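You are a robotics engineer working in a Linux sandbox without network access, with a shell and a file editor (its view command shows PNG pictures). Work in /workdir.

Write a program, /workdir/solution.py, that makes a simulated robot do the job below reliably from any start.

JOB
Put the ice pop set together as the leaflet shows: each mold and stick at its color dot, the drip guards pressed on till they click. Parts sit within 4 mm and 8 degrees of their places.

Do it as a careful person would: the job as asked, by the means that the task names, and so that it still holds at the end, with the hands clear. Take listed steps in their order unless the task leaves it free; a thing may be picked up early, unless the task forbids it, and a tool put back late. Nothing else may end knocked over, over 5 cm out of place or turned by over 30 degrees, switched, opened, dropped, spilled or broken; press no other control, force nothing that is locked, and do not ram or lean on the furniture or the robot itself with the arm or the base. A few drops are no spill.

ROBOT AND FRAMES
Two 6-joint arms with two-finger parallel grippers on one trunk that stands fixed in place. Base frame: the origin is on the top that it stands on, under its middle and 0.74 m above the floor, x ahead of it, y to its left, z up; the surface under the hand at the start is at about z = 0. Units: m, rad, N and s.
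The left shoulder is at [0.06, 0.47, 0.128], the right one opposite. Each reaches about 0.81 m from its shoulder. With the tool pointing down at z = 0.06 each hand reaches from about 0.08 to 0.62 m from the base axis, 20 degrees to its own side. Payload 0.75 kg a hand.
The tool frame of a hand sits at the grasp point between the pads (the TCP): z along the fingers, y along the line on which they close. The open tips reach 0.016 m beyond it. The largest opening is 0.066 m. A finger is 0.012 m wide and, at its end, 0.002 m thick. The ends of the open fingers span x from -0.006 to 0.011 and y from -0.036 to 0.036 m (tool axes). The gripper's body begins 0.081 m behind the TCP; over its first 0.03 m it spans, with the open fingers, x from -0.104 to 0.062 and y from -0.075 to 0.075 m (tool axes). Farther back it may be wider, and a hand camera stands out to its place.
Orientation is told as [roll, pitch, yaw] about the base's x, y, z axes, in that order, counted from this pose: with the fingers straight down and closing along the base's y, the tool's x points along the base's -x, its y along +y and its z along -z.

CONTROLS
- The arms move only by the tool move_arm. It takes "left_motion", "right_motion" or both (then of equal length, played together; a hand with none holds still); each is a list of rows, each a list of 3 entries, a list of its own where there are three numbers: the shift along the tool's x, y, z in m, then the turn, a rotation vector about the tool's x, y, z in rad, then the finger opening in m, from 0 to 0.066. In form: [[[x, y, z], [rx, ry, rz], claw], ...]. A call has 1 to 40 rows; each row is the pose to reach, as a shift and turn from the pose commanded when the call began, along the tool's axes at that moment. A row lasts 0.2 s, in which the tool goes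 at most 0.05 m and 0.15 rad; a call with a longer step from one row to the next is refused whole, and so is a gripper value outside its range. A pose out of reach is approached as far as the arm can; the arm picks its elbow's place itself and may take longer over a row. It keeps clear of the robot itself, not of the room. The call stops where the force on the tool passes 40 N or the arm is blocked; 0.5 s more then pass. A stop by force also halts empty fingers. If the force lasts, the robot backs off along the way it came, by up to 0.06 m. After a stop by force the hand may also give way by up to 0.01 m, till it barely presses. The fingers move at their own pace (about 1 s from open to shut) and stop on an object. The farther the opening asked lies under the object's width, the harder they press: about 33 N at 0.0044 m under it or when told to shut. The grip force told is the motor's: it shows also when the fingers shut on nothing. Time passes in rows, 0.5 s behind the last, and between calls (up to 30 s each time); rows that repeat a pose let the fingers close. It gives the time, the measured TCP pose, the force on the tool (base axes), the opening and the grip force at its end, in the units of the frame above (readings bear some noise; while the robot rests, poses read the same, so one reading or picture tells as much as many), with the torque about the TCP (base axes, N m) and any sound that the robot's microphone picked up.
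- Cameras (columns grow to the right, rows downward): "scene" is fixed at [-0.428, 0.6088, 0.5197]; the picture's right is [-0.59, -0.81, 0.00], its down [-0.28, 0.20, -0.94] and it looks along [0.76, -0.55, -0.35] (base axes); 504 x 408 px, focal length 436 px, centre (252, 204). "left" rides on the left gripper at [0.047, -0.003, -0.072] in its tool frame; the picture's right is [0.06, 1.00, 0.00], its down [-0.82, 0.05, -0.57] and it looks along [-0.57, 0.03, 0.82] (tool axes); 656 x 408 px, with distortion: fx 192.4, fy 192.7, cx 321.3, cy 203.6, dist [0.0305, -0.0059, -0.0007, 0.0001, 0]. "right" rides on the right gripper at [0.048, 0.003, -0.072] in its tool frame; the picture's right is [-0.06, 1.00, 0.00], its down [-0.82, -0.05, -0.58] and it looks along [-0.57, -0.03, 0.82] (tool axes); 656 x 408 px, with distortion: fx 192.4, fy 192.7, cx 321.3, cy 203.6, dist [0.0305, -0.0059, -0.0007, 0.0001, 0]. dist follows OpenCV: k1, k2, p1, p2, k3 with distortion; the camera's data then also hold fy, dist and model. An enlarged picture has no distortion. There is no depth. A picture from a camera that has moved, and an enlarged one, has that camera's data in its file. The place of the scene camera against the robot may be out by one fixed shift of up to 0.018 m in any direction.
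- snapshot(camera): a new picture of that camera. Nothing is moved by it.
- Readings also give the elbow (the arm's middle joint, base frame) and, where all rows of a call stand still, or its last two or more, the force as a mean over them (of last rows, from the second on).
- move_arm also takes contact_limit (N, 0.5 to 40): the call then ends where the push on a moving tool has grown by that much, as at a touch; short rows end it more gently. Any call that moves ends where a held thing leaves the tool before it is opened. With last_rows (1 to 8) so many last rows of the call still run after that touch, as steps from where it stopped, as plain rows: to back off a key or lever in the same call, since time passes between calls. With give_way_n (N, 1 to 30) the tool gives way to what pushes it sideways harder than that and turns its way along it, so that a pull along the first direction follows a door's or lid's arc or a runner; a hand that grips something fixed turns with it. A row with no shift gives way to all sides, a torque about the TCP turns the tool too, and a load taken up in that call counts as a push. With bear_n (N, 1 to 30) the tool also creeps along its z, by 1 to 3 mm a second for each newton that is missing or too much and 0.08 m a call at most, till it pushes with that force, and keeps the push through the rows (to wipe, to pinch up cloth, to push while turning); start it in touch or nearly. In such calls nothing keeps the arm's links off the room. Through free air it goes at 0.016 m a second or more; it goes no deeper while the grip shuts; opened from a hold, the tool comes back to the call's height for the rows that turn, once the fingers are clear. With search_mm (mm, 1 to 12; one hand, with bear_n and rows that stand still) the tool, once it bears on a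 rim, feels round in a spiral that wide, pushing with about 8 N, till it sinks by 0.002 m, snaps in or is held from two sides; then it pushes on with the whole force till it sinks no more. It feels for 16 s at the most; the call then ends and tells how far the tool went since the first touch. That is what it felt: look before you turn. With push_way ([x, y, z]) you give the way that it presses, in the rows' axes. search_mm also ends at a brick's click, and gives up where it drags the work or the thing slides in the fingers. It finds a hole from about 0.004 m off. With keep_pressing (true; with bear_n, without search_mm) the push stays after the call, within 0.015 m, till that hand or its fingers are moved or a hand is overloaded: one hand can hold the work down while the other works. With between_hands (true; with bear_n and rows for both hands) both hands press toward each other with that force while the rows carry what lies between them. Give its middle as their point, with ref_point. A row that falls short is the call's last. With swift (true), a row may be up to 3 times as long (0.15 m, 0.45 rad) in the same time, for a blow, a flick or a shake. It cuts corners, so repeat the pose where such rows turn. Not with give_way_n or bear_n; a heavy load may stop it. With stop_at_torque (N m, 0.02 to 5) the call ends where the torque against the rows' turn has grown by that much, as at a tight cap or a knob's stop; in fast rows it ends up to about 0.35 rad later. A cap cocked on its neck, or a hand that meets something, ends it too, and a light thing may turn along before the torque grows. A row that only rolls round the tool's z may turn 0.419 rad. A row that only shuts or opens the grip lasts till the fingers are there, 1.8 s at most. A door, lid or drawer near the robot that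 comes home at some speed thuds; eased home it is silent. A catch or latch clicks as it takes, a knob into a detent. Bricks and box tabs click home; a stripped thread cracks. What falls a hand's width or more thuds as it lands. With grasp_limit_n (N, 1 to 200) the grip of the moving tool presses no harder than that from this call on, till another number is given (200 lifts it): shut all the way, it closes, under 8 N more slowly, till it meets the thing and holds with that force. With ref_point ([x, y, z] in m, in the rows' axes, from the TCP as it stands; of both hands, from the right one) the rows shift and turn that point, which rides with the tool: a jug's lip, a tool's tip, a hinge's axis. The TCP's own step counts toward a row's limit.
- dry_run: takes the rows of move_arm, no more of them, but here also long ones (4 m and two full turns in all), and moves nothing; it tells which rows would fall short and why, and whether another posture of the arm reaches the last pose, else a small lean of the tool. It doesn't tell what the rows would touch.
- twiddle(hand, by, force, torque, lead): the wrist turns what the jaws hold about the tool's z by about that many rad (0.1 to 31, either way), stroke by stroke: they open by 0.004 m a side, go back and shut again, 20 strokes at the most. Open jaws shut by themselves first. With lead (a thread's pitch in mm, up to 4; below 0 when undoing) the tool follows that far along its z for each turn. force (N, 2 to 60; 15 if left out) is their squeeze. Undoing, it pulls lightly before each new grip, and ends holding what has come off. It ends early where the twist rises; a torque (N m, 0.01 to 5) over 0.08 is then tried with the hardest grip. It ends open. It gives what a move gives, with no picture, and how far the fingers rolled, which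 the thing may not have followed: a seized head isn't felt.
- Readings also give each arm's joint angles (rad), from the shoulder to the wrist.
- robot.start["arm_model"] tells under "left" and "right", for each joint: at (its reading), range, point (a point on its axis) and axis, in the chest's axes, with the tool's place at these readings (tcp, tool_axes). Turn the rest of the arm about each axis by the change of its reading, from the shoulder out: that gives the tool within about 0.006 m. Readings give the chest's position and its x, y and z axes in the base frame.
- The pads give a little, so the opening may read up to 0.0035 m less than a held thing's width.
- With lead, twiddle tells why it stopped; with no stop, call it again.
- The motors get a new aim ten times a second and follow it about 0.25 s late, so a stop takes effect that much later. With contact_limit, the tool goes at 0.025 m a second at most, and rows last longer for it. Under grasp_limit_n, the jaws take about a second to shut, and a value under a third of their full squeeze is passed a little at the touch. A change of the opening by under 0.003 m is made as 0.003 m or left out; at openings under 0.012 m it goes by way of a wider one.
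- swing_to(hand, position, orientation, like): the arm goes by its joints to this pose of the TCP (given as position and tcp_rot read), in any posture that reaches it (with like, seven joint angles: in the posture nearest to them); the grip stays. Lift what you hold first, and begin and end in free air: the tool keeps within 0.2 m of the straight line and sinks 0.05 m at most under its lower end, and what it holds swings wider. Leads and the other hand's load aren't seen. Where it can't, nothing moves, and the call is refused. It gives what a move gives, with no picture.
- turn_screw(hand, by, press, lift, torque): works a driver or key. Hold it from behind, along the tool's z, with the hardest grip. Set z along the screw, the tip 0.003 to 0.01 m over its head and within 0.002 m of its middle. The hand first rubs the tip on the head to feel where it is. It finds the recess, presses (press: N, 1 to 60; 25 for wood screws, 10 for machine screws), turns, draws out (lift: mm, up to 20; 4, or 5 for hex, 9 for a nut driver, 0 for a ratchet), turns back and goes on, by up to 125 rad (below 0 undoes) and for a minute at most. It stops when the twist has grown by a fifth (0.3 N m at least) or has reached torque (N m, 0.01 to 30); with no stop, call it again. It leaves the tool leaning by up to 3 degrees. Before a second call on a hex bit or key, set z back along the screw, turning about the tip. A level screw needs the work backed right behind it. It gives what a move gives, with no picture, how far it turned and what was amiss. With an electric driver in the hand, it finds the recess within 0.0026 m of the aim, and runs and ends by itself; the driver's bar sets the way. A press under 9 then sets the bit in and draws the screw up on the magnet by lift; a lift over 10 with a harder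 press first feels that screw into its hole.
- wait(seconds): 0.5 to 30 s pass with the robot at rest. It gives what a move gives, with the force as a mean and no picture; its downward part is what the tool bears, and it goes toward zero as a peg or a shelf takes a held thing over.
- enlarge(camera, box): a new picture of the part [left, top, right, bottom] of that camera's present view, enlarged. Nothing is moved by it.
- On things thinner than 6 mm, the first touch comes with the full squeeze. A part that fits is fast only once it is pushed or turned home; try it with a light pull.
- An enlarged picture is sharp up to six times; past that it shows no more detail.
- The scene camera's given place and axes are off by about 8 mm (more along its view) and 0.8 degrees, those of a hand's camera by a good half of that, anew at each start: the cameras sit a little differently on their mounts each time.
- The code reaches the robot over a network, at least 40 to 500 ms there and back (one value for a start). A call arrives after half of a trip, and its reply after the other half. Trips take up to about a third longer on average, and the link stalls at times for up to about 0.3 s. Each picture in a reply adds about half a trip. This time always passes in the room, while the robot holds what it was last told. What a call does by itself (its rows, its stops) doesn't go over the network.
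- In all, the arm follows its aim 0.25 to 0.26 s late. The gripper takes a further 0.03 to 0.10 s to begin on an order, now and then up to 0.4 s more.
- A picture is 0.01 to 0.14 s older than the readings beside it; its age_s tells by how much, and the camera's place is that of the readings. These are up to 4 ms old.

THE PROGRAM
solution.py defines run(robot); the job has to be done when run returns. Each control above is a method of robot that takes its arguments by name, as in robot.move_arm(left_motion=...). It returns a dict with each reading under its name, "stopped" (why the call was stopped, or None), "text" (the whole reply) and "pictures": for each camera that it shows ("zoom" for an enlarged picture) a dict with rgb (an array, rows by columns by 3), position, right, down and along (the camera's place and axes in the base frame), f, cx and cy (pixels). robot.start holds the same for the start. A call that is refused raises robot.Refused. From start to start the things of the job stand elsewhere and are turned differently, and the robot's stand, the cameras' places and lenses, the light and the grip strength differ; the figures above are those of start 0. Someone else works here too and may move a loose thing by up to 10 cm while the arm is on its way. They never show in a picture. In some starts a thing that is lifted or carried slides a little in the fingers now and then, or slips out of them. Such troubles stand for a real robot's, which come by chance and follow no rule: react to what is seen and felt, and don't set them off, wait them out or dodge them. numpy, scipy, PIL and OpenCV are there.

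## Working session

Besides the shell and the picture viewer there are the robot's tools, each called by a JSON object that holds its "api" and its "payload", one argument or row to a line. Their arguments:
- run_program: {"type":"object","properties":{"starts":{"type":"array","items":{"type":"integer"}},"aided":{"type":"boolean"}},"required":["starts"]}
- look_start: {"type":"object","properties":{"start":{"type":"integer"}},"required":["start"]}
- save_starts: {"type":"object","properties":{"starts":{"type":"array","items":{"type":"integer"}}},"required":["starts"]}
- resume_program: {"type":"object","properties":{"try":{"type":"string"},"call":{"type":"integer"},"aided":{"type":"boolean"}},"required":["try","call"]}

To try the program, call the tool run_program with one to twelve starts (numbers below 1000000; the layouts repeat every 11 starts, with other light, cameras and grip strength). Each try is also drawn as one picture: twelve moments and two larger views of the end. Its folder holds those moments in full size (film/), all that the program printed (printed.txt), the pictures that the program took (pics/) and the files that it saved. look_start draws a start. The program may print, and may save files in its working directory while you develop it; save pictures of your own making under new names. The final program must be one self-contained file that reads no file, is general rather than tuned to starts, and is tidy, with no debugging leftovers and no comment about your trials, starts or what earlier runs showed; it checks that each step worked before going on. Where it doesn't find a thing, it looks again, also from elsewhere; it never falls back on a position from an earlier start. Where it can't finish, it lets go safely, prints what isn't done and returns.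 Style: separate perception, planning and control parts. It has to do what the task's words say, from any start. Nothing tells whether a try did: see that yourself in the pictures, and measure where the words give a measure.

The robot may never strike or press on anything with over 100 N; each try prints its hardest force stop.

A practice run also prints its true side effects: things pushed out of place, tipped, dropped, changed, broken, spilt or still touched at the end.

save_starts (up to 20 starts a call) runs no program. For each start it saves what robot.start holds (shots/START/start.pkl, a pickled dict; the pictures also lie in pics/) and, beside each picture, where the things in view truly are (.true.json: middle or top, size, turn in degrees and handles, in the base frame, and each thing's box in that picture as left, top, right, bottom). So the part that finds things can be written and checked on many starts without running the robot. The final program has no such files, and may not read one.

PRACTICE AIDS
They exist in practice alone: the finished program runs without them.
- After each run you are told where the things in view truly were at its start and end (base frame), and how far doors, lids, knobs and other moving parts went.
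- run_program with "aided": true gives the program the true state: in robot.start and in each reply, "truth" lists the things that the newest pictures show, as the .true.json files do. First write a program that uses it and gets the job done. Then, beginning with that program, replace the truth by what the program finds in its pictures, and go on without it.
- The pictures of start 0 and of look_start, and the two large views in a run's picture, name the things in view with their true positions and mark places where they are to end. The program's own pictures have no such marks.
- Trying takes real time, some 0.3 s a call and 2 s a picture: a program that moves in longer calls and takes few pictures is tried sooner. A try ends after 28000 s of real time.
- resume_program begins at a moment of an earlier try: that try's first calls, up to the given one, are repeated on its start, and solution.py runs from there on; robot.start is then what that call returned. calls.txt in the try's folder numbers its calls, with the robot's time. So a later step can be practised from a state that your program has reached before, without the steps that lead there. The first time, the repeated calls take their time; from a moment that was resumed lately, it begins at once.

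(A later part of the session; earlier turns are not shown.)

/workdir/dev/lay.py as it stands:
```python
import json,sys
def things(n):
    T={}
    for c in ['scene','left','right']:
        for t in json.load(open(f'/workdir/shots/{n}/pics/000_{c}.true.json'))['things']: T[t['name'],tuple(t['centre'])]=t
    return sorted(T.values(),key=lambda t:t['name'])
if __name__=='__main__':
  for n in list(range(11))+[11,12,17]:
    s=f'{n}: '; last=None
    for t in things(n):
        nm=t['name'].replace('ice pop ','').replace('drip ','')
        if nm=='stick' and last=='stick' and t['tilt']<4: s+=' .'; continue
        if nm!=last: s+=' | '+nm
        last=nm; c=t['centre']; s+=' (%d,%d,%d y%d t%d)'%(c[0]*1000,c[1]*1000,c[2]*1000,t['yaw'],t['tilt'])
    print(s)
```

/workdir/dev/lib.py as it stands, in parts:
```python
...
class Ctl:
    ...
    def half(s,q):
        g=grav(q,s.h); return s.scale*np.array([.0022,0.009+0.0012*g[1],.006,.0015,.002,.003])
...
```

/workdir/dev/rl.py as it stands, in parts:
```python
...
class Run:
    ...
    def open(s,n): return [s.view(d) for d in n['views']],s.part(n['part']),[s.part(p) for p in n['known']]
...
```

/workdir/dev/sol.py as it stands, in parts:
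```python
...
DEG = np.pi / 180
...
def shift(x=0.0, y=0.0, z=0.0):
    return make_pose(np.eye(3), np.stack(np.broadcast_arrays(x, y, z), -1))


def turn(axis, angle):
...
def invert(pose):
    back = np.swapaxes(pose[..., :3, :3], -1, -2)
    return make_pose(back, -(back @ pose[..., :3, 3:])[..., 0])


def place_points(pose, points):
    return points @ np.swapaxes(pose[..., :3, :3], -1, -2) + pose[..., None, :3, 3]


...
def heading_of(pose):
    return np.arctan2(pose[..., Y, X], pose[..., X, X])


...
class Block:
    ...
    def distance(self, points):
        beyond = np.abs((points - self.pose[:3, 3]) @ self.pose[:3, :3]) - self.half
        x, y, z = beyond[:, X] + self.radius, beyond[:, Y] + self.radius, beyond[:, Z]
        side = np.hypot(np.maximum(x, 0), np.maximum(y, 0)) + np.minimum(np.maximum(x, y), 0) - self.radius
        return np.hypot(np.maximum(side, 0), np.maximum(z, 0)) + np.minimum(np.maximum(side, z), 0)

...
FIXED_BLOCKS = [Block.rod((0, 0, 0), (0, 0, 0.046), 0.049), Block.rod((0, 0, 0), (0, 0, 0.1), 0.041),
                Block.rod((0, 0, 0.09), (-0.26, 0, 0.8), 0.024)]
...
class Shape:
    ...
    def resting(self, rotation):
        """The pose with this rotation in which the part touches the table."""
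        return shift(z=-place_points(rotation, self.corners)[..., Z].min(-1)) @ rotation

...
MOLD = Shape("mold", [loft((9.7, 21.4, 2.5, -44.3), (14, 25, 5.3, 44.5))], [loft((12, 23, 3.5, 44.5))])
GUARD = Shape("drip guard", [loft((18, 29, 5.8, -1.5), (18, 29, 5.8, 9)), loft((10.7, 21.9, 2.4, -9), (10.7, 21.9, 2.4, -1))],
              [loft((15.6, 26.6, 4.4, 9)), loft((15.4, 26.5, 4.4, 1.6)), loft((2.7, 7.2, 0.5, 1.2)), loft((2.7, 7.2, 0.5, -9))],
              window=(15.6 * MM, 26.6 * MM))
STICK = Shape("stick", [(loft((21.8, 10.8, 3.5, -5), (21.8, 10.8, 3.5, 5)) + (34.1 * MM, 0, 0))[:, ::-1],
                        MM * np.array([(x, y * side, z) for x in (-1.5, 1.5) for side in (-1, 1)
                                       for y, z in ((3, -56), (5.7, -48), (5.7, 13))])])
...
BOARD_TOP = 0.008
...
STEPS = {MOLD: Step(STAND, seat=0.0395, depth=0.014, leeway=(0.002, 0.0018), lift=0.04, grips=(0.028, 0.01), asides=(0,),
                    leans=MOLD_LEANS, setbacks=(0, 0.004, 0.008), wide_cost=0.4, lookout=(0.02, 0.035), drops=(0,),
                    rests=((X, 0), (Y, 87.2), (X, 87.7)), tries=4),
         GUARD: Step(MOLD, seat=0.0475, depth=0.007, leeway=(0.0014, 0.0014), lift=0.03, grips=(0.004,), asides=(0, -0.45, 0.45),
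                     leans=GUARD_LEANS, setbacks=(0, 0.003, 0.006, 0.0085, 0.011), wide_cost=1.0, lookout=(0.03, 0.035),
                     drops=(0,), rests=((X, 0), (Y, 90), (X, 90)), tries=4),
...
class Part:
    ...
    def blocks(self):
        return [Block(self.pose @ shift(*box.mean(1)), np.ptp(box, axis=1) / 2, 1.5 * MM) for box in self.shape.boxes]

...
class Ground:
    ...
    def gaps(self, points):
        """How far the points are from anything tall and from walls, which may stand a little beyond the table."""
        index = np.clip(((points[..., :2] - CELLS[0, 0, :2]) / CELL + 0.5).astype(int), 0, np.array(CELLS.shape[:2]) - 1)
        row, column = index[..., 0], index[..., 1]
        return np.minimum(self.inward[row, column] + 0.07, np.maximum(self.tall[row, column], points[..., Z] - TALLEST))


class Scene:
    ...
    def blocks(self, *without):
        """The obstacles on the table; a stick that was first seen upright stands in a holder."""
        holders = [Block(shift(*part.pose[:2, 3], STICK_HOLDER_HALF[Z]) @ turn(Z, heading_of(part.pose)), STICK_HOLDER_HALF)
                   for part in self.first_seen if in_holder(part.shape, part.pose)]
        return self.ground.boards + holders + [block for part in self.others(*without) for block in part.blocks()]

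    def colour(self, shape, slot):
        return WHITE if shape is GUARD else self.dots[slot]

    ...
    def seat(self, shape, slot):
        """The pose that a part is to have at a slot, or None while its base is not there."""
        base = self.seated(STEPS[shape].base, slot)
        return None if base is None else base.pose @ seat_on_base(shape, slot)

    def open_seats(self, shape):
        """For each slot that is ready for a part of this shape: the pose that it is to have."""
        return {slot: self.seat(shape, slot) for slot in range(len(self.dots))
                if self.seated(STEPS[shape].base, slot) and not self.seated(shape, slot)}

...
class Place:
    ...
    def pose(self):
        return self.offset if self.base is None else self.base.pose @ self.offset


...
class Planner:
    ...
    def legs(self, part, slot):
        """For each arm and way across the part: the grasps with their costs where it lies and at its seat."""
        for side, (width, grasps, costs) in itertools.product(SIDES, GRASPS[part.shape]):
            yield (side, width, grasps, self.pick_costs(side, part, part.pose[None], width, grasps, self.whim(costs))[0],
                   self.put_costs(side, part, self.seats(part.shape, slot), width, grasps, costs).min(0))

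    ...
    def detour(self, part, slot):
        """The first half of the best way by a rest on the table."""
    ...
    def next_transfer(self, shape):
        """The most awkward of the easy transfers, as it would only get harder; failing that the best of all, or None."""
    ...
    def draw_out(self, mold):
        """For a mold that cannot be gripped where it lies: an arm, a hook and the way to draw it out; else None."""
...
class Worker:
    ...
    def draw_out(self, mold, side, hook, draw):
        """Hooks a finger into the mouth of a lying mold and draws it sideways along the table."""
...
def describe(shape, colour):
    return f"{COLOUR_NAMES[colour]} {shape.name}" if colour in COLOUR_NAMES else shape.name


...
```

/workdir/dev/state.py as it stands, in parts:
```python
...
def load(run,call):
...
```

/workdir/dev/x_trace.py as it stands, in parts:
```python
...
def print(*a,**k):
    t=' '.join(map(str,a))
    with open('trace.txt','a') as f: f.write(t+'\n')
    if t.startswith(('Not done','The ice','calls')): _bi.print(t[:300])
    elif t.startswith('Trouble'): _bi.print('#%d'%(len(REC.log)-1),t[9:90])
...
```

```bash
cd /workdir/dev; grep -nE "plan|Trouble" ../runs/027_start44/trace.txt | head -40; sed -n 1,200p sim.py | cut -c1-260
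```

```text
60: 305 #94 plan orange mold slot 1 left w50 grasp-tilt 15 cost 1.4  (1.6s)
69: 369 #118 plan green mold slot 2 left w28 grasp-tilt 0 cost 0.1  
78: 421 #141 plan blue mold slot 3 left w28 grasp-tilt 0 cost 0.1  
87: 468 #164 plan red mold slot 0 left w50 grasp-tilt 65 cost 3.1 via 340 -5 44 
93: 516 #184 plan red mold slot 0 right w28 grasp-tilt 0 cost 0.1  
102: 566 #206 plan drip guard slot 3 right w36 grasp-tilt 0 cost 0.6  (6.1s)
116: 638 #238 plan drip guard slot 0 right w36 grasp-tilt 0 cost 0.6  (3.6s)
130: 708 #269 plan drip guard slot 1 right w36 grasp-tilt 15 cost 3.0  (7.5s)
144: 781 #299 plan drip guard slot 2 right w58 grasp-tilt 0 cost 3.7 via 345 -35 9 (6.6s)
150: 832 #321 plan drip guard slot 2 right w36 grasp-tilt 0 cost 0.6  
164: 897 #352 plan red stick slot 0 right w10 grasp-tilt 20 cost 0.8  
175: 948 #376 plan blue stick slot 3 right w10 grasp-tilt 20 cost 0.7  
186: 996 #398 plan orange stick slot 1 right w10 grasp-tilt 20 cost 0.7  
197:1049 #422 plan green stick slot 2 right w10 grasp-tilt 12 cost 0.5  
"""offline stand-in: kinematics with play, ray-cast pictures, collision reports. usage: sim.py start [key=value...]"""
import pickle, sys, time, numpy as np, cv2, sol as S
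from sol import shift, turn, invert, X, Y, Z, MM, DEG, place_points, length
from lay import things
from scipy.spatial import ConvexHull
from scipy.spatial.transform import Rotation
np.set_printoptions(precision=3,suppress=True,linewidth=170)
class Refused(Exception): pass
RGB={S.WHITE:(215,215,212),S.RED:(190,35,35),S.ORANGE:(235,120,30),S.GREEN:(60,160,50),S.BLUE:(35,100,200),S.WOOD:(200,155,100),S.DARK:(22,22,22)}
def planes(c): return np.unique(ConvexHull(c).equations.round(6),axis=0)
def bcorners(b): return np.vstack([S.rounded_outline(b.half[0],b.half[1],max(b.radius,1e-4),z,3) for z in(-b.half[2],b.half[2])])
def inrect(p,hx,hy,r): 
    x,y=np.abs(p[:,0])-hx+r,np.abs(p[:,1])-hy+r; return np.hypot(np.maximum(x,0),np.maximum(y,0))<=r
class Sim:
    Refused=Refused
    def __init__(s,n,seed=0,move=0,slip=0,slide=0,jitter=0):
        s.rng=rng=np.random.default_rng(n+1000*seed); s.opt=dict(move=move,slip=slip,slide=slide)
        st=pickle.load(open(f'/workdir/shots/{n%11}/start.pkl','rb')); s.r={k:v for k,v in st.items() if k!='pictures'}; s.start=st
        s.room=shift(-.115,-.18)@turn(Z,41*DEG) if n%11==6 else np.eye(4); T=things(n%11); s.parts=[]; s.fixed=[]; s.dots=[S.RED,S.ORANGE,S.GREEN,S.BLUE]
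        if n%11==6: T.append(dict(name='mold board',centre=[-.02,.168,.012],yaw=-49,tilt=0))
        cols={k:list(rng.permutation(s.dots)) for k in('mold','stick')}
        for t in T:
            nm=t['name'].split()[-1]; c=np.array(t['centre']); P=shift(*c)@turn(Z,t['yaw']*DEG); F=shift(*c[:2])@turn(Z,t['yaw']*DEG)
            if nm=='stand':
                if jitter: P=shift(*rng.normal(0,.01,2))@P@turn(Z,rng.uniform(-.3,.3)+np.pi*rng.integers(2))
                s.stand=S.Part(S.STAND,S.WHITE,P); s.parts.append(s.stand)
            elif nm=='mold':
                O=[P@turn(X if 0.02<c[2]<.024 and t['tilt']==88 else Y,t['tilt']*DEG*g) for g in rng.permutation([-1,1])]
                if 60<t['tilt']<85: b=[np.array(u['centre']) for u in T if ('stand' if n%11==10 else 'mold board') in u['name']][0]; O.sort(key=lambda o:o[:2,2]@(c-b)[:2])
                s.parts.append(S.Part(S.MOLD,cols[nm].pop(),O[0]))
            elif nm=='guard':
                b=[np.array(u['centre']) for u in T if 'stick board' in u['name']][0]
                s.parts.append(S.Part(S.GUARD,S.WHITE,max((P@turn(Y if t['tilt']>25 else X,t['tilt']*DEG*g) for g in (-1,1)),key=lambda o:o[:2,2]@(c-b)[:2])))
            elif nm=='stick': s.parts.append(S.Part(S.STICK,cols[nm].pop(),P)); s.fixed.append((S.Block(F@shift(z=.0215),(.013,.013,.0215)),S.WOOD))
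            elif nm=='leaflet': s.leaflet=(F,np.array([(x,y,z) for x in(-.21,.21) for y,z in((-.0965,0),(.0965,0),(0,.265))]))
            elif t['name']=='mold board':
                s.fixed+=[(S.Block(F@shift(z=.004),(.085,.105,.004),.01),S.WOOD)]+[(S.Block(F@h,(.0175,.0285,.012)),S.WOOD) for h in S.MOLD_HOLDERS]
            else: s.fixed.append((S.Block(F@shift(z=.004),(.12,.1,.004),.01),S.WOOD))
        s.fixed+=[(b,S.DARK) for b in S.FIXED_BLOCKS]; s.solids=[(b.pose,bcorners(b),planes(bcorners(b)),c) for b,c in s.fixed]+[(*s.leaflet,planes(s.leaflet[1]),S.WHITE)]
        s.cmd={}; s.q={}; s.cal={}; s.open={}; s.held={}; s.slack={}
        for h in S.SIDES:
            s.cmd[h]=S.make_pose(Rotation.from_euler('xyz',s.r[h+'_tcp_rot']).as_matrix(),s.r[h+'_position'])@S.POINTING_DOWN
            s.q[h]=np.array(s.r[h+'_joint angles'])[[0,1,3,4,5,6]]*S.JOINT_SIGNS[h]; s.slack[h]=s.q[h].copy(); s.open[h]=.066; s.held[h]=None
            s.cal[h]=S.Calibration(h,invert(s.cmd[h])@S.camera_pose(st['pictures'][h]),None,rng.normal(0,.8,18)*S.Calibration.SPREAD*np.r_[[1]*12,[.3]*6])
        s.clock=0; s.pics=0; s.calls=0; s.hits={}; s.clicked=set(); s.force={h:0 for h in S.SIDES}; s.moved=0; s.spent=0; s.last=[]
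    def say(s,*a): print('   [sim %4.0f]'%s.clock,*a)
    def reply(s,**k):
        for h in S.SIDES:
            q=s.q[h]; T=S.tool_pose(h,q); s.r[h+'_joint angles']=list(np.insert(q*S.JOINT_SIGNS[h],2,0).round(3)); s.r[h+'_position']=list(T[:3,3].round(4)); s.r[h+'_tcp_rot']=list(Rotation.from_matrix((T@S.POINTING_DOWN)[:3,:3]).as_euler('xyz'))
            s.r[h+'_opening']=s.open[h]; s.r[h+'_wrist_force']=[0,0,s.force[h]+4]
        s.calls+=1; s.clock+=.8; return {**s.r,'text':'','stopped':None,**k}
    def swing_to(s,hand,position,orientation,like):
        s.cmd[hand]=S.make_pose(Rotation.from_euler('xyz',orientation).as_matrix(),position)@S.POINTING_DOWN; s.drive(hand,s.cmd[hand]); return s.reply()
    def drive(s,h,T):
        c=S.solve_joints(h,T)
        if not np.all((c>np.array([-3.05,-1.81,.03,-3.05,-1.83,-3.05]))&(c<np.array([3.05,1.22,3.1,3.05,2.199,3.05]))): return False
        if min(b.distance(place_points(T,S.HAND_HULL)).min() for b in S.KEEP_OUT[3:])<-.005: return False
        g=S.gravity_load(h,s.q[h]); half=1e-3*(np.array([2.4,8,6,1.7,2.2,3])+np.array([0,1.5,0,0,0,0])*np.abs(g)); c=c-1e-3*(np.array([0,-2,-3,0,1,0])+np.array([0,-3.6,0,-14,-2,0])*g)
        s.slack[h]=np.clip(s.slack[h],c-half,c+half); s.q[h]=s.slack[h]+s.rng.normal(0,2e-4,6); s.force[h]=0; return True
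    def tool(s,h): return s.cal[h].tool(s.q[h])
    def hit(s,what,d):
        if d<-.0003 and d<s.hits.get(what,0)-.001: s.say('HIT',what,'%.1f mm'%(d*1000))
        s.hits[what]=min(d,s.hits.get(what,0))
    def collide(s,h):
        T=s.tool(h); sp=S.hand_spheres(s.open[h]); H=place_points(T,sp[:,:3]); held=s.held[h] and s.held[h][0]; sets=[('hand',H)]
        if held: held.pose=T@s.held[h][1]; sets.append(('load',place_points(held.pose,np.vstack([held.shape.filling,held.shape.corners[::4]]))))
        o=[x for x in S.SIDES if x!=h][0]; heard=''
        for nm,P in sets:
            s.hit(f'{h} {nm} table',P[:,2].min()); s.hit(f'{h} {nm} wall',(.81-place_points(invert(s.room),P)[:,0]).min())
            L=s.solids[-1]; s.hit(f'{h} {nm} leaflet',(place_points(invert(L[0]),P)@L[2][:,:3].T+L[2][:,3]).max(1).min())
            for i,b in enumerate([b for b,c in s.fixed]+S.arm_blocks(s.cal[o],s.q[o])):
                if nm=='load' and length(held.pose[:2,3]-s.held[h][2][:2])<.004: continue
                if length(b.pose[:3,3]-T[:3,3])<.3+length(b.half): s.hit(f'{h} {nm} block{i}',b.distance(P).min())
            for p in s.parts:
                if p is held or length(p.pose[:3,3]-T[:3,3])>.3: continue
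                Q=place_points(invert(p.pose),P)
                if nm=='load':
                    if p.shape is S.STAND and held.shape is S.MOLD: Q=Q[~np.any([inrect(Q-(x,S.SLOT_Y,0),.012,.023,.002) for x in S.SLOT_X],0)]
                    if p.shape is S.MOLD: Q=Q[~inrect(Q,.012,.023,.002)]
                    if p.shape is S.GUARD: Q=Q[~(inrect(Q,.0027,.0072,1e-4)|(inrect(Q,.0156,.0266,.004)&(Q[:,2]>.0005)))]
                elif p.shape is S.GUARD and not held and s.open[h]<.015:
                    ins=inrect(Q,.0156,.0266,.004); d=S.TRAY_FLOOR-Q[ins,2].min(initial=1); Q=Q[~ins]
                    if d>0:
                        J=S.jacobian(h,s.q[h],(S.tool_pose(h,s.q[h])@S.TIPS)[:3,3])[2]; F=d/(J@(J/S.Arm.STIFFNESS)); s.q[h]=s.q[h]+J/S.Arm.STIFFNESS*F; s.force[h]=F
                        if F>22 and p not in s.clicked: s.clicked.add(p); heard='snap'; p.pose=shift(z=-.001)@p.pose
                        return heard
                if len(Q): s.hit(f'{h} {nm} {S.describe(p.shape,p.colour)}',min((Q@pl[:,:3].T+pl[:,3]).max(1).min() for pl in p.shape.planes))
        return heard
    def seat(s,p):
        for x in S.SLOT_X:
            T=s.stand.pose@shift(x,S.SLOT_Y,{S.MOLD:.0395,S.GUARD:.0875,S.STICK:.076}[p.shape])
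            if length(T[:2,3]-p.pose[:2,3])<.008 and p.pose[2,2]>.9 and p.pose[2,3]-T[2,3]<.04: return T
    def fall(s,p,scatter):
        for k in range(200):
            axis,ang=S.STEPS[p.shape].rests[s.rng.integers(len(S.STEPS[p.shape].rests))] if p.shape is not S.GUARD else (X,180*s.rng.integers(2))
            P=shift(*(p.pose[:2,3]+s.rng.normal(0,scatter+.0005*k,2)))@turn(Z,s.rng.uniform(0,7))@p.shape.resting(turn(axis,ang*DEG)); C=place_points(P,np.vstack([p.shape.corners,p.shape.filling]))
            if all(b.distance(C).min()>.003 for b in [b for b,c in s.fixed]+[b for o in s.parts if o is not p for b in o.blocks()]) and place_points(invert(s.leaflet[0]),C)[:,1].max()<-.1+(np.abs(place_points(invert(s.leaflet[0]),C)[:,0]).min()>.22): p.pose=P;
    def fingers(s,h,want):
        if s.held[h]:
            if want>s.open[h]+.003:
                p=s.held[h][0]; s.held[h]=None; T=s.seat(p); s.open[h]=want
                if T is not None: d=invert(T)@p.pose; s.say('seated',S.describe(p.shape,p.colour),(d[:3,3]*1000).round(1),'tilt %.1f'%np.degrees(np.arccos(min(1,d[2,2])))); p.pose=T@shift(d[0,3],d[1,3])@turn(Z,S.heading_of(d))
                else: low=place_points(p.pose,p.shape.corners)[:,2].min(); s.say('rested',S.describe(p.shape,p.colour),p.pose[:3,3],'low %.1f tilt %.0f'%(low*1000,np.degrees(np.arccos(min(1,p.pose[2,2]))))); p.pose=shift(z=-low)@p.pose
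            return
        if want<s.open[h]:
            T=s.tool(h)
            for p in s.parts[0:]:
                if p.shape is S.STAND: continue
                L=invert(T)@p.pose; B=place_points(invert(L),np.stack(S.combinations(np.linspace(-.003,.01,5),np.linspace(-.5,.5,67)*s.open[h],[.008,.012,.015]),-1))
                ins=np.any([(B@pl[:,:3].T+pl[:,3]).max(1)<0 for pl in p.shape.planes],0)
                if ins.any():
                    y=place_points(L,B[ins])[:,1]; w=np.ptp(y)
                    if want<w:
                        k=np.argmax(np.abs(L[1,:3])); a=L[:3,k]*np.sign(L[1,k]); fix=S.from_twist(np.r_[0,0,0,np.cross(a,[0,1,0])]); off=(y.max()+y.min())/2
                        s.held[h]=(p,S.PAD@fix@shift(0,-off)@invert(S.PAD)@L,p.pose[:3,3].copy()); s.open[h]=w; s.say(h,'grips',S.describe(p.shape,p.colour),p.pose[:3,3],'w %.0f off %.1f lean %.0f'%(w*1000,off*1000,np.degrees(np.arccos(-T[2,2])))); return
        s.open[h]=float(np.clip(want,s.open[h]-.015,s.open[h]+.015)) if s.stepwise else want
    def move_arm(s,**k):
        t0=time.time(); h=[h for h in S.SIDES if h+'_motion' in k][0]; rows=k[h+'_motion']; assert 0<len(rows)<=40; base=s.cmd[h]; out={}; s.stepwise=len(rows)>1
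        for r in rows:
            T=base@S.from_twist(r[0]+r[1]); d,a=S.apart(s.cmd[h],T); assert d<=.05 and a<=.15 and 0<=r[2]<=.066,(d,a,r); s.cmd[h]=T; s.clock+=.2
            if not s.drive(h,T): out['text']='short by'; s.say('short'); break
            s.fingers(h,r[2]); out['heard']=s.collide(h) or out.get('heard')
            if s.held[h] and d>.003 and s.held[h][0].pose[2,3]>s.held[h][2][2]+.03:
                p,L,c=s.held[h]
                if s.rng.random()<s.opt['slide'] and s.seat(p) is None: s.held[h]=(p,shift(z=-0)@S.PAD@shift(s.rng.normal(0,.001),0,abs(s.rng.normal(0,.002)))@turn(Y,s.rng.normal(0,.1))@invert(S.PAD)@L,c); s.say('slides')
                if s.rng.random()<s.opt['slip']: s.held[h]=None; s.fall(p,.02); s.open[h]=0; s.say('SLIPS',S.describe(p.shape,p.colour),p.pose[:3,3]); out['stopped']='left the tool'; break
            if not s.held[h] and s.moved<s.opt['move']:
                for p in s.parts:
                    if p.shape is not S.STAND and length(p.pose[:3,3]-s.tool(h)[:3,3])<.09 and s.seat(p) is None and p.shape is not S.STICK and s.rng.random()<.1: s.moved+=1; s.fall(p,.05); s.say('MOVED',S.describe(p.shape,p.colour),p.pose[:3,3])
        s.spent+=time.time()-t0; return s.reply(**out)
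    def enlarge(s,camera,box):
        t0=time.time(); h=camera; k=656/(box[2]-box[0]); f=192.4*k; cx,cy=(321.3-box[0])*k,(203.6-box[1])*k; C=s.cal[h].camera(s.q[h]); o=C[:3,3]
        u,v=np.meshgrid((np.arange(656)+.5-cx)/f,(np.arange(408)+.5-cy)/f); D=(np.stack([u,v,np.ones_like(u)],-1)@C[:3,:3].T).astype(np.float32)
        with np.errstate(all='ignore'):
            depth=np.where(D[...,2]<0,-o[2]/D[...,2],9); R=invert(s.room); P=(o+D*depth[...,None])@R[:3,:3].T+R[:3,3]; top=(np.abs(P[...,0]-.28)<.4)&(np.abs(P[...,1])<.625)
            im=np.where(top[...,None],(135,158,143),(170,150,125)).astype(np.float32); depth=np.where(top,depth,9); im[(P[...,0]>.81)]=(175,168,160)
            fing=[(s.tool(h),c,planes(c),S.DARK,None) for c in(S.finger_corners(s.open[h],g) for g in(-1,1))]
            for T,c,pl,col,sh in [(*x,None) for x in s.solids]+fing+[(p.pose,c,pl,p.colour,(p.shape,i)) for p in s.parts for i,(c,pl) in enumerate(zip(p.shape.pieces,p.shape.planes))]:
                q=place_points(invert(C)@T,c)
                if q[:,2].max()<.003: continue
                px=f*q[:,:2]/np.maximum(q[:,2:],.003)+(cx,cy); x0,y0=np.clip(px.min(0)-1,0,(656,408)).astype(int); x1,y1=np.clip(px.max(0)+2,0,(656,408)).astype(int)
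                if x1<=x0 or y1<=y0: continue
                d=D[y0:y1,x0:x1]@T[:3,:3].astype(np.float32); e=(o-T[:3,3])@T[:3,:3]; den=d@pl[:,:3].T.astype(np.float32); t=-(pl[:,:3]@e+pl[:,3]).astype(np.float32)/den
                tin=np.where(den<0,t,-9); i=tin.argmax(-1); tin=tin.max(-1); m=(tin<np.where(den>0,t,9).min(-1))&(tin>0)&(tin<depth[y0:y1,x0:x1])
                n=pl[i[m],:3]; colr=np.array(RGB[col],float)*(.68+.32*(n@T[:3,:3].T@np.array([.4,.3,.86])))[:,None]; p=e+d[m]*tin[m][:,None]; up=n[:,2]>.99
                if sh and sh[0] is S.STAND:
                    colr*=.85
                    for x,dc in zip(S.SLOT_X,s.dots): colr[up&inrect(p-(x,S.SLOT_Y,0),.012,.023,.0045)]*=.5; colr[up&inrect(p-(x,S.DOT_Y,0),.0078,.0078,.0078)]=RGB[dc]
                if sh and sh[0] is S.MOLD: colr[up&inrect(p,.012,.023,.0035)]*=.4
                if sh==(S.GUARD,0):
                    w=up&inrect(p,.0156,.0266,.0044); p2=p+d[m]*(-.0076/d[m][:,2:]); fl=inrect(p2,.0154,.0265,.0044); colr[w&~fl]*=.7; colr[w&fl]*=.88; colr[w&inrect(p2,.0027,.0072,.0005)]*=.3
                im[y0:y1,x0:x1][m]=colr; depth[y0:y1,x0:x1][m]=tin[m]
        im=np.clip(cv2.GaussianBlur(im,(0,0),.8)+s.rng.normal(0,1.5,im.shape),0,255).astype(np.uint8); N=S.tool_pose(h,s.q[h])@s.cal[h].mount
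        s.pics+=1; s.clock+=2.3; s.last=s.last[-11:]+[im]; s.spent+=time.time()-t0
        return dict(pictures=dict(zoom=dict(rgb=im,f=f,cx=cx,cy=cy,position=N[:3,3],right=N[:3,0],down=N[:3,1],along=N[:3,2])))
    def report(s):
        good=0
        for p in s.parts:
            if p.shape is not S.STAND and s.seat(p) is not None and S.sits(p.pose,s.seat(p),.004,8*DEG):
                i=np.argmin(np.abs(S.SLOT_X-(invert(s.stand.pose)@p.pose)[0,3])); good+=(p in s.clicked) if p.shape is S.GUARD else p.colour==s.dots[i]
        return 'RESULT good %d/12 clock %.0f pics %d calls %d hits %s'%(good,s.clock,s.pics,s.calls,{k:round(v*1000,1) for k,v in s.hits.items() if v<-.0003})
if __name__=='__main__':
    import trace_hooks
    sim=Sim(int(sys.argv[1]),**{a.split('=')[0]:eval(a.split('=')[1]) for a in sys.argv[2:]}); t=time.time(); trace_hooks.install(S,lambda:sim.clock)
    try: S.run(sim)
    finally:
        print(sim.report(),'real %.0f s (sim %.0f)'%(time.time()-t,sim.spent)); from plot import grid
        grid([cv2.resize(i,None,fx=.55,fy=.55) for i in sim.last],4,'/workdir/pics/sim.png')
```

```bash
cd /workdir; cat src/h_control.py
```

```text
# ---------------------------------------------------------------------------------------------------------------------
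# Control
# ---------------------------------------------------------------------------------------------------------------------


class Trouble(Exception):
    """A step did not work out."""


class NoWay(Trouble):
    """An arm cannot get to a posture."""


class Play:
    """Learns how far each joint's aim has to lead the joint, against its sag and against its friction.

    A joint's lead is: a local bias + a constant + sag * load + heading * (friction + growth * |load|).
    """

    def __init__(self, side):
        self.side = side
        self.terms = np.zeros((6, 5))
        self.terms[:, 1:] = 1e-3 * np.array([(0, 0, 2.7, 0), (-3, -3.4, 9, 1.4), (-4, 0, 5.5, 0),
                                             (0, -13, 1.5, 0), (0, -2, 2, 0), (0, 0, 3, 0)])
        spread = np.array([[1, 2, 0, 1, 0], [3, 5, 1, 4, 0.6], [2, 5, 1, 3, 0.6],
                           [1, 2, 2, 1, 0], [2, 3, 2, 2, 0], [1, 2, 0, 2, 0]]) * 1e-3
        self.doubt = spread[:, :, None] ** 2 * np.eye(5)
        self.noise = np.array([0.7, 1.5, 1.5, 1, 1.5, 1]) * 1e-3

    def factors(self, joints, heading):
        load = gravity_load(self.side, joints)
        return np.stack(np.broadcast_arrays(1.0, 1.0, load, heading, heading * np.abs(load)), -1)

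    def lead(self, joints, heading):
        return (self.factors(joints, heading) * self.terms).sum(-1)

    def learn(self, joints, heading, miss, travel):
        """Takes in by how much the joints missed their goal at the end of a move."""
        fading = np.exp(-travel / 0.5)
        self.terms[:, 0] *= fading
        self.doubt[:, 0, :] *= fading
        self.doubt[:, :, 0] *= fading
        self.doubt[:, 0, 0] += self.noise ** 2 * (2 * (1 - fading ** 2) + 0.3)
        factors = self.factors(joints, heading)
        for joint in np.flatnonzero(heading):
            link = self.doubt[joint] @ factors[joint]
            expected = factors[joint] @ link + self.noise[joint] ** 2
            gain = link / max(expected, miss[joint] ** 2 / 6)
            self.terms[joint] += gain * miss[joint]
            self.doubt[joint] -= np.outer(gain, link)


class Link:
    """The calls to the robot and its newest readings."""

    def __init__(self, robot):
        self.robot, self.readings = robot, robot.start

    def call(self, name, **arguments):
        reply = getattr(self.robot, name)(**arguments)
        if "left_position" in reply:
            self.readings = reply
        return reply


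class Arm:
    """Moves one arm by its joint angles as they read."""
    STIFFNESS = np.array([300, 400, 300, 80, 90, 50])

    def __init__(self, link, side):
        self.link, self.side, self.play = link, side, Play(side)
        mount = invert(self.read_pose()) @ camera_pose(link.readings["pictures"][side])
        self.calibration = Calibration(side, mount, Palette())
        self.opening, self.aim, self.heading, self.snaps = WIDEST, None, np.zeros(6), 0
        self.record = Record()

    def read(self, name):
        return np.array(self.link.readings[f"{self.side}_{name}"])

    def read_pose(self):
        return make_pose(Rotation.from_euler("xyz", self.read("tcp_rot")).as_matrix(), self.read("position")) @ POINTING_DOWN

    def joints(self):
        """The joint readings, which are rounded, refined by the reading of the tool's pose."""
        joints = self.read("joint angles")[[0, 1, 3, 4, 5, 6]] * JOINT_SIGNS[self.side]
        read, tool, weights = self.read_pose(), tool_pose(self.side, joints), np.array([5, 5, 5, 1, 1, 1])
        motion = jacobian(self.side, joints) * weights[:, None]
        miss = np.r_[read[:3, 3] - tool[:3, 3], to_twist(read @ invert(tool))[3:]] * weights
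        return joints + np.linalg.solve(motion.T @ motion + np.eye(6), motion.T @ miss)

    def tool(self):
        return self.calibration.tool(self.joints())

    def anchor(self):
        """Sets the commanded pose, from which all rows count, to a known one that holds the arm where it is."""
        joints = self.joints()
        self.aim, self.heading = tool_pose(self.side, joints + self.play.lead(joints, 0)), np.zeros(6)
        angles = Rotation.from_matrix((self.aim @ POINTING_DOWN)[:3, :3]).as_euler("xyz")
        try:
            self.link.call("swing_to", hand=self.side, position=self.aim[:3, 3].tolist(), orientation=angles.tolist(),
                           like=self.read("joint angles").tolist())
        except self.link.robot.Refused:
            self.aim = self.read_pose()

    def send(self, aims):
        """Plays a row for each of these joint aims."""
        if self.aim is None:
            self.anchor()
        poses = [self.aim]
        for pose in tool_pose(self.side, aims):
            distance, angle = apart(poses[-1], pose)
            count = 1 + int(max(distance / 0.047, angle / 0.14))
            poses.extend(blend(poses[-1], pose, np.arange(1, count + 1) / count))
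        for first in range(1, len(poses), 40):
            twists = to_twist(invert(self.aim) @ np.array(poses[first:first + 40]))
            rows = [[twist[:3].tolist(), twist[3:].tolist(), self.opening] for twist in twists]
            reply = self.link.call("move_arm", **{f"{self.side}_motion": rows})
            self.aim = self.aim @ from_twist(twists[-1])
            self.snaps += any(sound in str(reply.get("heard")) for sound in ("snap", "click"))
            if reply["stopped"] or "short by" in reply["text"]:
                self.aim = None
                raise Trouble(f"the {self.side} arm stopped: {reply['stopped'] or 'out of reach'}")

    def follow(self, path, step=0.035, free=True, onward=False):
        """Follows joint angles, about a step a row, to a halt.

        In free air it learns from how it ends. If it is to go onward, the aims stay against the joints' friction.
        """
        start = self.joints()
        path = np.vstack([start, path])
        tools = tool_pose(self.side, path)
        distance, angle = apart(tools[:-1], tools[1:])
        progress = np.concatenate([[0], np.cumsum(np.maximum(distance / step, angle / min(0.125, 6 * step)) + 1e-9)])
        pace = np.cumsum([0.6] + [1] * int(progress[-1]) + [0.5, 0.15])
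        goals = np.stack([np.interp(pace / pace[-1] * progress[-1], progress, angles) for angles in path.T], -1)
        goals, here, headings = np.vstack([goals] + 2 * [goals[-1]]), start, [self.heading]
        for goal in goals:
            moves = np.abs(goal - here) > 4e-4
            headings.append(np.where(moves, np.sign(goal - here), headings[-1]))
            here = np.where(moves, goal, here)
        aims = goals + self.play.lead(goals, np.array(headings[1:]))
        try:
            self.send(aims if onward else np.vstack([aims, goals[-1] + self.play.lead(goals[-1], 0)]))
        except Trouble:
            self.record.barred.append(goals[min(np.argmin(length(goals - self.joints())) + 2, len(goals) - 1)])
            raise
        self.heading = headings[-1] * onward
        if free:
            self.play.learn(goals[-1], headings[-1], goals[-1] - self.joints(), length(goals[-1] - start))

    def glide(self, tool, step=0.008, free=True, onward=True):
        """Takes the tool straight to a pose."""
        distance, angle = apart(self.tool(), tool)
        path = self.calibration.joints(blend(self.tool(), tool, np.linspace(0, 1, 2 + int(max(distance / 0.005, angle / 0.03)))))
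        if joint_room(path).min() < -0.02 or np.abs(np.diff(path, axis=0)).max() > 0.3:
            raise Trouble(f"the {self.side} arm cannot reach that far")
        self.follow(path[1:], step, free, onward)

    def line_up(self, tool, point):
        """Takes the tool down to just over a pose, till a point of its frame is well in line."""
        for gap in (HOVER, 0.01, 0.007, 0.005, 0.0038, 0.0028):
            self.glide(shift(z=gap) @ tool)
            if gap < 0.006 and length((place_points(self.tool(), point[None]) - place_points(tool, point[None]))[0, :2]) < 0.45 * MM:
                break

    def lower(self, tool, depth):
        """Takes the tool down the last stretch to a pose; it must not lag behind."""
        for height in sorted({max(depth - 0.005, 0), max(depth - 0.015, 0), 0}, reverse=True):
            self.glide(shift(z=height) @ tool, step=0.004, free=False)
            if depth and self.tool()[Z, 3] - tool[Z, 3] - height > (0.003 if height else min(depth / 2, 0.006)):
                raise Trouble("the part does not go in")

    def press(self, most):
        """Presses the fingertips straight down, harder and harder, till something snaps; tells whether it did."""
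        joints, snaps = self.joints(), self.snaps
        tips = (tool_pose(self.side, joints) @ TIPS)[:3, 3]
        leverage, aim = jacobian(self.side, joints, tips)[:3].T, joints + self.play.lead(joints, self.heading)
        push = np.zeros(3)
        while self.snaps == snaps and self.read("wrist_force")[Z] < most and push[Z] > -2 * most:
            drift = (tool_pose(self.side, self.joints()) @ TIPS)[:3, 3] - tips
            push -= (*np.clip(500 * drift[:2], -2, 2), np.clip(0.4 * (most - self.read("wrist_force")[Z]), 1.5, 8))
            self.send(np.array([aim + leverage @ push / self.STIFFNESS] * 2))
        return self.snaps > snaps

    def grip(self, opening):
        self.opening = float(opening)
        self.link.call("move_arm", **{f"{self.side}_motion": [[[0, 0, 0], [0, 0, 0], self.opening]]})

    def look(self, box=NEAR_BOX):
        reply = self.link.call("enlarge", camera=self.side, box=list(box))
        return View(reply["pictures"]["zoom"], self.calibration, self.joints(), float(self.read("opening")))


class Arms:
    """Both arms: one is out at a time, while the other waits at its home."""

    def __init__(self, robot):
        link = Link(robot)
        self.by_side = {side: Arm(link, side) for side in SIDES}
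        self.scene, self.carried = Scene(), None
        self.planner = Planner(self.scene, {arm.side: arm.calibration for arm in self}, {arm.side: arm.record for arm in self})

    def __iter__(self):
        return iter(self.by_side.values())

    def other(self, arm):
        return next(other for other in self if other is not arm)

    def holds(self, arm):
        return self.carried is not None and self.carried.side == arm.side

    def move(self, arm, joints, opening=WIDEST):
        """Takes an arm to a posture, clear of everything; empty fingers open as told."""
        if self.holds(arm):
            part = self.carried.part
            load = Part(part.shape, part.colour, invert(self.carried.grasp)).spheres()
            spheres = np.vstack([hand_spheres(self.carried.width), load])
        else:
            spheres, arm.opening = hand_spheres(opening), opening
        around = self.planner.surroundings(arm.side, other_joints=self.other(arm).joints())
        path = around.route(arm.joints(), joints, spheres) if joint_room(joints) > 0 else None
        if path is None:
            arm.record.unreached.append(joints)
            raise NoWay(f"the {arm.side} arm has no free way")
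        arm.follow(path)

    def park(self, arm):
        if np.abs(arm.joints() - self.planner.homes[arm.side]).max() > 0.1:
            self.move(arm, self.planner.homes[arm.side])

    def go(self, arm, joints, opening=WIDEST):
        self.park(self.other(arm))
        self.move(arm, joints, opening)

    def go_to_any(self, arm, postures):
        """Takes an arm to the first of these postures that it can get to; tells whether there was one."""
        for _ in range(4):
            if len(postures):
                try:
                    self.go(arm, postures[0])
                    return True
                except NoWay:
                    postures = postures[np.abs(postures - postures[0])[:, :3].max(1) > 0.4]
        return False
```

```bash
cd /workdir/dev; export OMP_NUM_THREADS=1; time python state.py 027_start44 299 352 2>&1 | tail -3
cat > t102.py <<'E'
import state, sol as S, numpy as np, time
from sol import *
job=state.load('027_start44',299); sc=job.scene; pl=job.planner
for p in sc.parts: print(describe(p.shape,p.colour),p.slot,p.pose[:3,3].round(3),round(np.degrees(heading_of(p.pose))))
g=[p for p in sc.parts if p.shape is GUARD and not p.fixed][0]
for yaw in (133,47):
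    g.pose=shift(.286,-.295,.017)@turn(Z,yaw*DEG)@turn(X,np.pi); t=time.time()
    slot=list(sc.open_seats(GUARD))[0]
    for side,w,grasps,pick,put in pl.legs(g,slot):
        tilt=np.degrees(np.arccos(np.clip(-grasps[:,2,2],-1,1))).round()
        print(side,w,{a:round(pick[tilt==a].min(),1) for a in np.unique(tilt) if np.isfinite(pick[tilt==a].min())})
    print(yaw,[(o.side,o.width,round(o.cost,1)) for o in pl.detour(g,slot)],time.time()-t)
E
python t102.py
```

```text
saved 299
saved 352
stand None [ 0.24  -0.05   0.009] 107
red stick None [ 0.35  -0.322  0.063] 90
orange stick None [ 0.348 -0.449  0.064] 88
green stick None [ 0.35  -0.26   0.064] 91
blue stick None [ 0.35  -0.388  0.064] 89
drip guard None [ 0.261 -0.243  0.017] -179
orange mold 1 [ 0.241 -0.082  0.048] 106
green mold 2 [ 0.223 -0.023  0.048] -73
blue mold 3 [0.205 0.036 0.048] -73
red mold 0 [ 0.259 -0.142  0.048] -74
drip guard 3 [0.205 0.036 0.096] 107
drip guard 0 [ 0.259 -0.142  0.096] 105
drip guard 1 [ 0.241 -0.082  0.096] 107
left 0.036000000000000004 {}
left 0.058 {}
right 0.036000000000000004 {np.float64(180.0): np.float64(5.0)}
right 0.058 {np.float64(135.0): np.float64(8.8)}
133 [('left', np.float64(0.036000000000000004), np.float64(inf)), ('left', np.float64(0.058), np.float64(inf)), ('right', np.float64(0.036000000000000004), np.float64(inf)), ('right', np.float64(0.058), np.float64(inf)), ('left', np.float64(0.036000000000000004), np.float64(inf)), ('left', np.float64(0.058), np.float64(inf)), ('right', np.float64(0.036000000000000004), np.float64(inf)), ('right', np.float64(0.058), np.float64(inf)), ('left', np.float64(0.036000000000000004), np.float64(inf)), ('left', np.float64(0.058), np.float64(inf)), ('right', np.float64(0.036000000000000004), np.float64(inf)), ('right', np.float64(0.058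), np.float64(inf))] 1.9496691226959229
left 0.036000000000000004 {}
left 0.058 {}
right 0.036000000000000004 {np.float64(135.0): np.float64(5.6), np.float64(180.0): np.float64(1.7)}
right 0.058 {}
47 [('left', np.float64(0.036000000000000004), np.float64(inf)), ('left', np.float64(0.058), np.float64(inf)), ('right', np.float64(0.036000000000000004), np.float64(inf)), ('right', np.float64(0.058), np.float64(inf)), ('left', np.float64(0.036000000000000004), np.float64(inf)), ('left', np.float64(0.058), np.float64(inf)), ('right', np.float64(0.036000000000000004), np.float64(inf)), ('right', np.float64(0.058), np.float64(inf)), ('left', np.float64(0.036000000000000004), np.float64(inf)), ('left', np.float64(0.058), np.float64(inf)), ('right', np.float64(0.036000000000000004), np.float64(inf)), ('right', np.float64(0.058), np.float64(inf))] 1.9678645133972168
real	1m41.882s
user	1m40.900s
sys	0m0.827s
```

```bash
cd /workdir; grep -H "slipped out\|left the tool" runs/02*/printed.txt runs/02*/trace.txt 2>/dev/null | cut -c1-170; ls dev/out | grep state_; cat dev/lay.py | head -30; cat dev/t92.py
```

```text
runs/025_start13/printed.txt:#370 the drip guard slipped out.
runs/025_start14/printed.txt:#776 the green mold slipped out.
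runs/025_start17/printed.txt:#198 the left arm stopped: stopped in row 9 (left hand): the held thing left the tool;
runs/025_start17/printed.txt:#199 the green mold slipped out.
runs/028_start55/printed.txt:Trouble: the right arm stopped: stopped in row 10 (right hand): the held thing left the tool; the commanded pose is now the measured one.
runs/028_start55/printed.txt:Trouble: the drip guard slipped out.
runs/025_start13/trace.txt:Trouble: the right arm stopped: stopped in row 6 (right hand): the held thing left the tool; the commanded pose is now the measured one.
runs/025_start13/trace.txt:Trouble: the drip guard slipped out.
runs/025_start14/trace.txt:Trouble: the right arm stopped: stopped in row 18 (right hand): the held thing left the tool; the commanded pose is now the measured one.
runs/025_start14/trace.txt:Trouble: the green mold slipped out.
runs/025_start17/trace.txt:Trouble: the left arm stopped: stopped in row 9 (left hand): the held thing left the tool; the commanded pose is now the measured one.
runs/025_start17/trace.txt:Trouble: the green mold slipped out.
state_023_start14_60.pkl
state_023_start14_97.pkl
state_023_start15_38.pkl
state_023_start15_39.pkl
state_023_start6_121.pkl
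state_023_start6_122.pkl
state_023_start6_229.pkl
state_023_start6_247.pkl
state_023_start9_214.pkl
state_023_start9_215.pkl
state_027_start44_299.pkl
state_027_start44_352.pkl
import json,sys
def things(n):
    T={}
    for c in ['scene','left','right']:
        for t in json.load(open(f'/workdir/shots/{n}/pics/000_{c}.true.json'))['things']: T[t['name'],tuple(t['centre'])]=t
    return sorted(T.values(),key=lambda t:t['name'])
if __name__=='__main__':
  for n in list(range(11))+[11,12,17]:
    s=f'{n}: '; last=None
    for t in things(n):
        nm=t['name'].replace('ice pop ','').replace('drip ','')
        if nm=='stick' and last=='stick' and t['tilt']<4: s+=' .'; continue
        if nm!=last: s+=' | '+nm
        last=nm; c=t['centre']; s+=' (%d,%d,%d y%d t%d)'%(c[0]*1000,c[1]*1000,c[2]*1000,t['yaw'],t['tilt'])
    print(s)
"""t92.py RUN a b : truth of things that change between calls"""
import sys,rl,numpy as np
R=rl.Run(sys.argv[1]); a,b=int(sys.argv[2]),int(sys.argv[3]); seen=[]
for c in range(0,b+1):
    r=R.L[c][2]
    if not isinstance(r,dict) or not r.get('truth'): continue
    for t in r['truth']:
        if 'leaflet' in t['name']: continue
        p=np.array(t['centre']); m=[s for s in seen if s['name']==t['name'] and np.abs(np.array(s['centre'])-p).max()<.0016 and abs(s['tilt']-t['tilt'])<2 and abs((s['yaw']-t['yaw']+180)%360-180)<2]
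        if not m:
            seen.append(t)
            if c>=a and p[2]<float(sys.argv[4]) if len(sys.argv)>4 else c>=a: print('#%d %s %s yaw %d tilt %d'%(c,t['name'][-5:],np.round(p*1e3).astype(int),t['yaw'],t['tilt']))
```

```bash
cd /workdir/dev; export OMP_NUM_THREADS=1 OPENBLAS_NUM_THREADS=1; for n in 34 35 36 37 38 39 40 41 42 43 44; do c=$(grep -m1 " plan " ../runs/027_start$n/trace.txt | sed 's/.*#\([0-9]*\) plan.*/\1/'); echo "027_start$n $c"; done > firstplan.txt; cat firstplan.txt | tr '\n' ';'; time (cat firstplan.txt | xargs -P 2 -L 1 python state.py 2>&1 | tr '\n' ';')
```

```text
027_start34 90;027_start35 142;027_start36 99;027_start37 90;027_start38 92;027_start39 102;027_start40 94;027_start41 100;027_start42 105;027_start43 86;027_start44 94;saved 90;saved 142;saved 99;saved 90;saved 92;saved 102;saved 94;saved 100;saved 105;saved 86;saved 94;
real	7m3.631s
user	13m21.293s
sys	0m6.495s
```

```bash
cd /workdir/dev; cat > drops.py <<'E'
"""drops.py shape N [layout indices]: planner-only recovery of parts dropped at random"""
import sys, state, sol as S, numpy as np, time, copy, pickle
from sol import *
RUNS=[l.split() for l in open('firstplan.txt')]
SH={'mold':MOLD,'guard':GUARD,'stick':STICK}
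WAYS={MOLD:[(Y,87.2),(Y,87.2),(Y,-87.2),(X,87.7),(X,-87.7),(X,180),(X,0)],GUARD:[(X,0),(X,180),(X,180),(X,180),(Y,90),(X,90)],STICK:[(Y,'f'),(Y,'f'),(Y,'f'),(X,'f')]}
def rest_of(shape,way):
    if way[1]!='f': return shape.resting(turn(way[0],way[1]*DEG))
    return shape.resting(turn(way[0],90*DEG))
def setup(job,shape,rng,base):
    sc=job.scene; sc.parts=[copy.copy(p) for p in base]; slot=rng.integers(4)
    for sh in STEPS:
        for s in range(4):
            c=[p for p in sc.parts if p.shape is sh and p.colour==sc.colour(sh,s) and not p.fixed]
            if sh is shape and s==slot: continue
            if not c: c=[Part(sh,sc.colour(sh,s),np.eye(4))]; sc.parts+=c
            p=c[rng.integers(len(c))]; p.pose=sc.seat(sh,s); p.slot=s
        if sh is shape: break
    c=[p for p in sc.parts if p.shape is shape and p.colour==sc.colour(shape,slot) and not p.fixed]
    if not c: return None
    part=c[0]; a,b=part.pose[:2,3],sc.seat(shape,slot)[:2,3]
    for _ in range(300):
        way=WAYS[shape][rng.integers(len(WAYS[shape]))]; xy=a+(b-a)*rng.uniform()+rng.normal(0,.035,2)
        P=shift(*xy)@turn(Z,rng.uniform(0,7))@rest_of(shape,way)
        C=place_points(P,np.vstack([shape.corners,shape.filling]))
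        boards=[k for k in sc.ground.boards if k.half[2]==BOARD_TOP]
        if any(k.distance(C*(1,1,0)).max()<0 for k in boards): P=shift(z=BOARD_TOP)@P; C=C+(0,0,BOARD_TOP)
        if all(k.distance(C).min()>-1e-4 for k in sc.blocks(part)+FIXED_BLOCKS) and sc.ground.gaps(C).min()>0.0 and sc.ground.gaps(C+(0,0,1)).min()>.075:
            part.pose=P; return part,slot,way
def lie(p):
    z=p.pose[2,:3]; k=np.argmax(np.abs(z)); return '+-'[int(z[k]<0)]+'xyz'[k]
def trial(job,shape,part,verbose=False):
    pl=job.planner; pl.troubles=1; steps=[]
    for it in range(6):
        t0=time.time(); plan=shape is MOLD and pl.draw_out(part)
        if plan:
            T=part.pose@plan[1]; part.pose=T@plan[2]@invert(T)@part.pose; steps.append('draw'); continue
        t=pl.next_transfer(shape)
        if t is None: return False,steps+['none']
        if t.rest is None: return True,steps+['seat %.0f (%.0fs)'%(t.cost,time.time()-t0)]
        part.pose=t.rest.pose; steps.append('%s %.0f (%.0fs)'%(lie(part),t.cost,time.time()-t0))
    return False,steps
def case(i,shape,k,cache={}):
    if i not in cache: job=state.load(RUNS[i][0],int(RUNS[i][1])); job.scout.views=job.scout.map_views=[]; cache[i]=job,list(job.scene.parts)
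    job,base=cache[i]; r=setup(job,shape,np.random.default_rng([i,k]),base); job.planner.random=np.random.default_rng(0)
    return job,r
if __name__=='__main__':
    shape=SH[sys.argv[1]]; N=int(sys.argv[2]); good=n=0
    for i in map(int,sys.argv[3:]) if len(sys.argv)>3 else range(11):
        for k in range(N):
            job,r=case(i,shape,k)
            if r is None: continue
            part,slot,way=r; at=(part.pose[:3,3]*1000).round().astype(int); l=lie(part); ok,steps=trial(job,shape,part); good+=ok; n+=1
            print('ok  ' if ok else 'FAIL',i,k,l,at,' | '.join(steps),flush=True)
    print('RESULT',sys.argv[1],good,n)
E
export OMP_NUM_THREADS=1 OPENBLAS_NUM_THREADS=1; (timeout 560 python drops.py guard 8 > out/dg0.txt 2>&1 & timeout 560 python drops.py mold 8 > out/dm0.txt 2>&1; wait); for f in out/dg0.txt out/dm0.txt; do grep -c ^ok $f; grep -v ^ok $f; done
```

```text
0
Traceback (most recent call last):
  File "/workdir/dev/drops.py", line 51, in <module>
    job,r=case(i,shape,k)
          ~~~~^^^^^^^^^^^
  File "/workdir/dev/drops.py", line 45, in case
    job,base=cache[i]; r=setup(job,shape,np.random.default_rng([i,k]),base); job.planner.random=np.random.default_rng(0)
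                         ~~~~~^^^^^^^^^^^^^^^^^^^^^^^^^^^^^^^^^^^^^^^^^^^^^
  File "/workdir/dev/drops.py", line 11, in setup
    sc=job.scene; sc.parts=[copy.copy(p) for p in base]; slot=rng.integers(4)
                            ^^^^^^^^^
AttributeError: 'function' object has no attribute 'copy'
0
Traceback (most recent call last):
  File "/workdir/dev/drops.py", line 51, in <module>
    job,r=case(i,shape,k)
          ~~~~^^^^^^^^^^^
  File "/workdir/dev/drops.py", line 45, in case
    job,base=cache[i]; r=setup(job,shape,np.random.default_rng([i,k]),base); job.planner.random=np.random.default_rng(0)
                         ~~~~~^^^^^^^^^^^^^^^^^^^^^^^^^^^^^^^^^^^^^^^^^^^^^
  File "/workdir/dev/drops.py", line 11, in setup
    sc=job.scene; sc.parts=[copy.copy(p) for p in base]; slot=rng.integers(4)
                            ^^^^^^^^^
AttributeError: 'function' object has no attribute 'copy'
```

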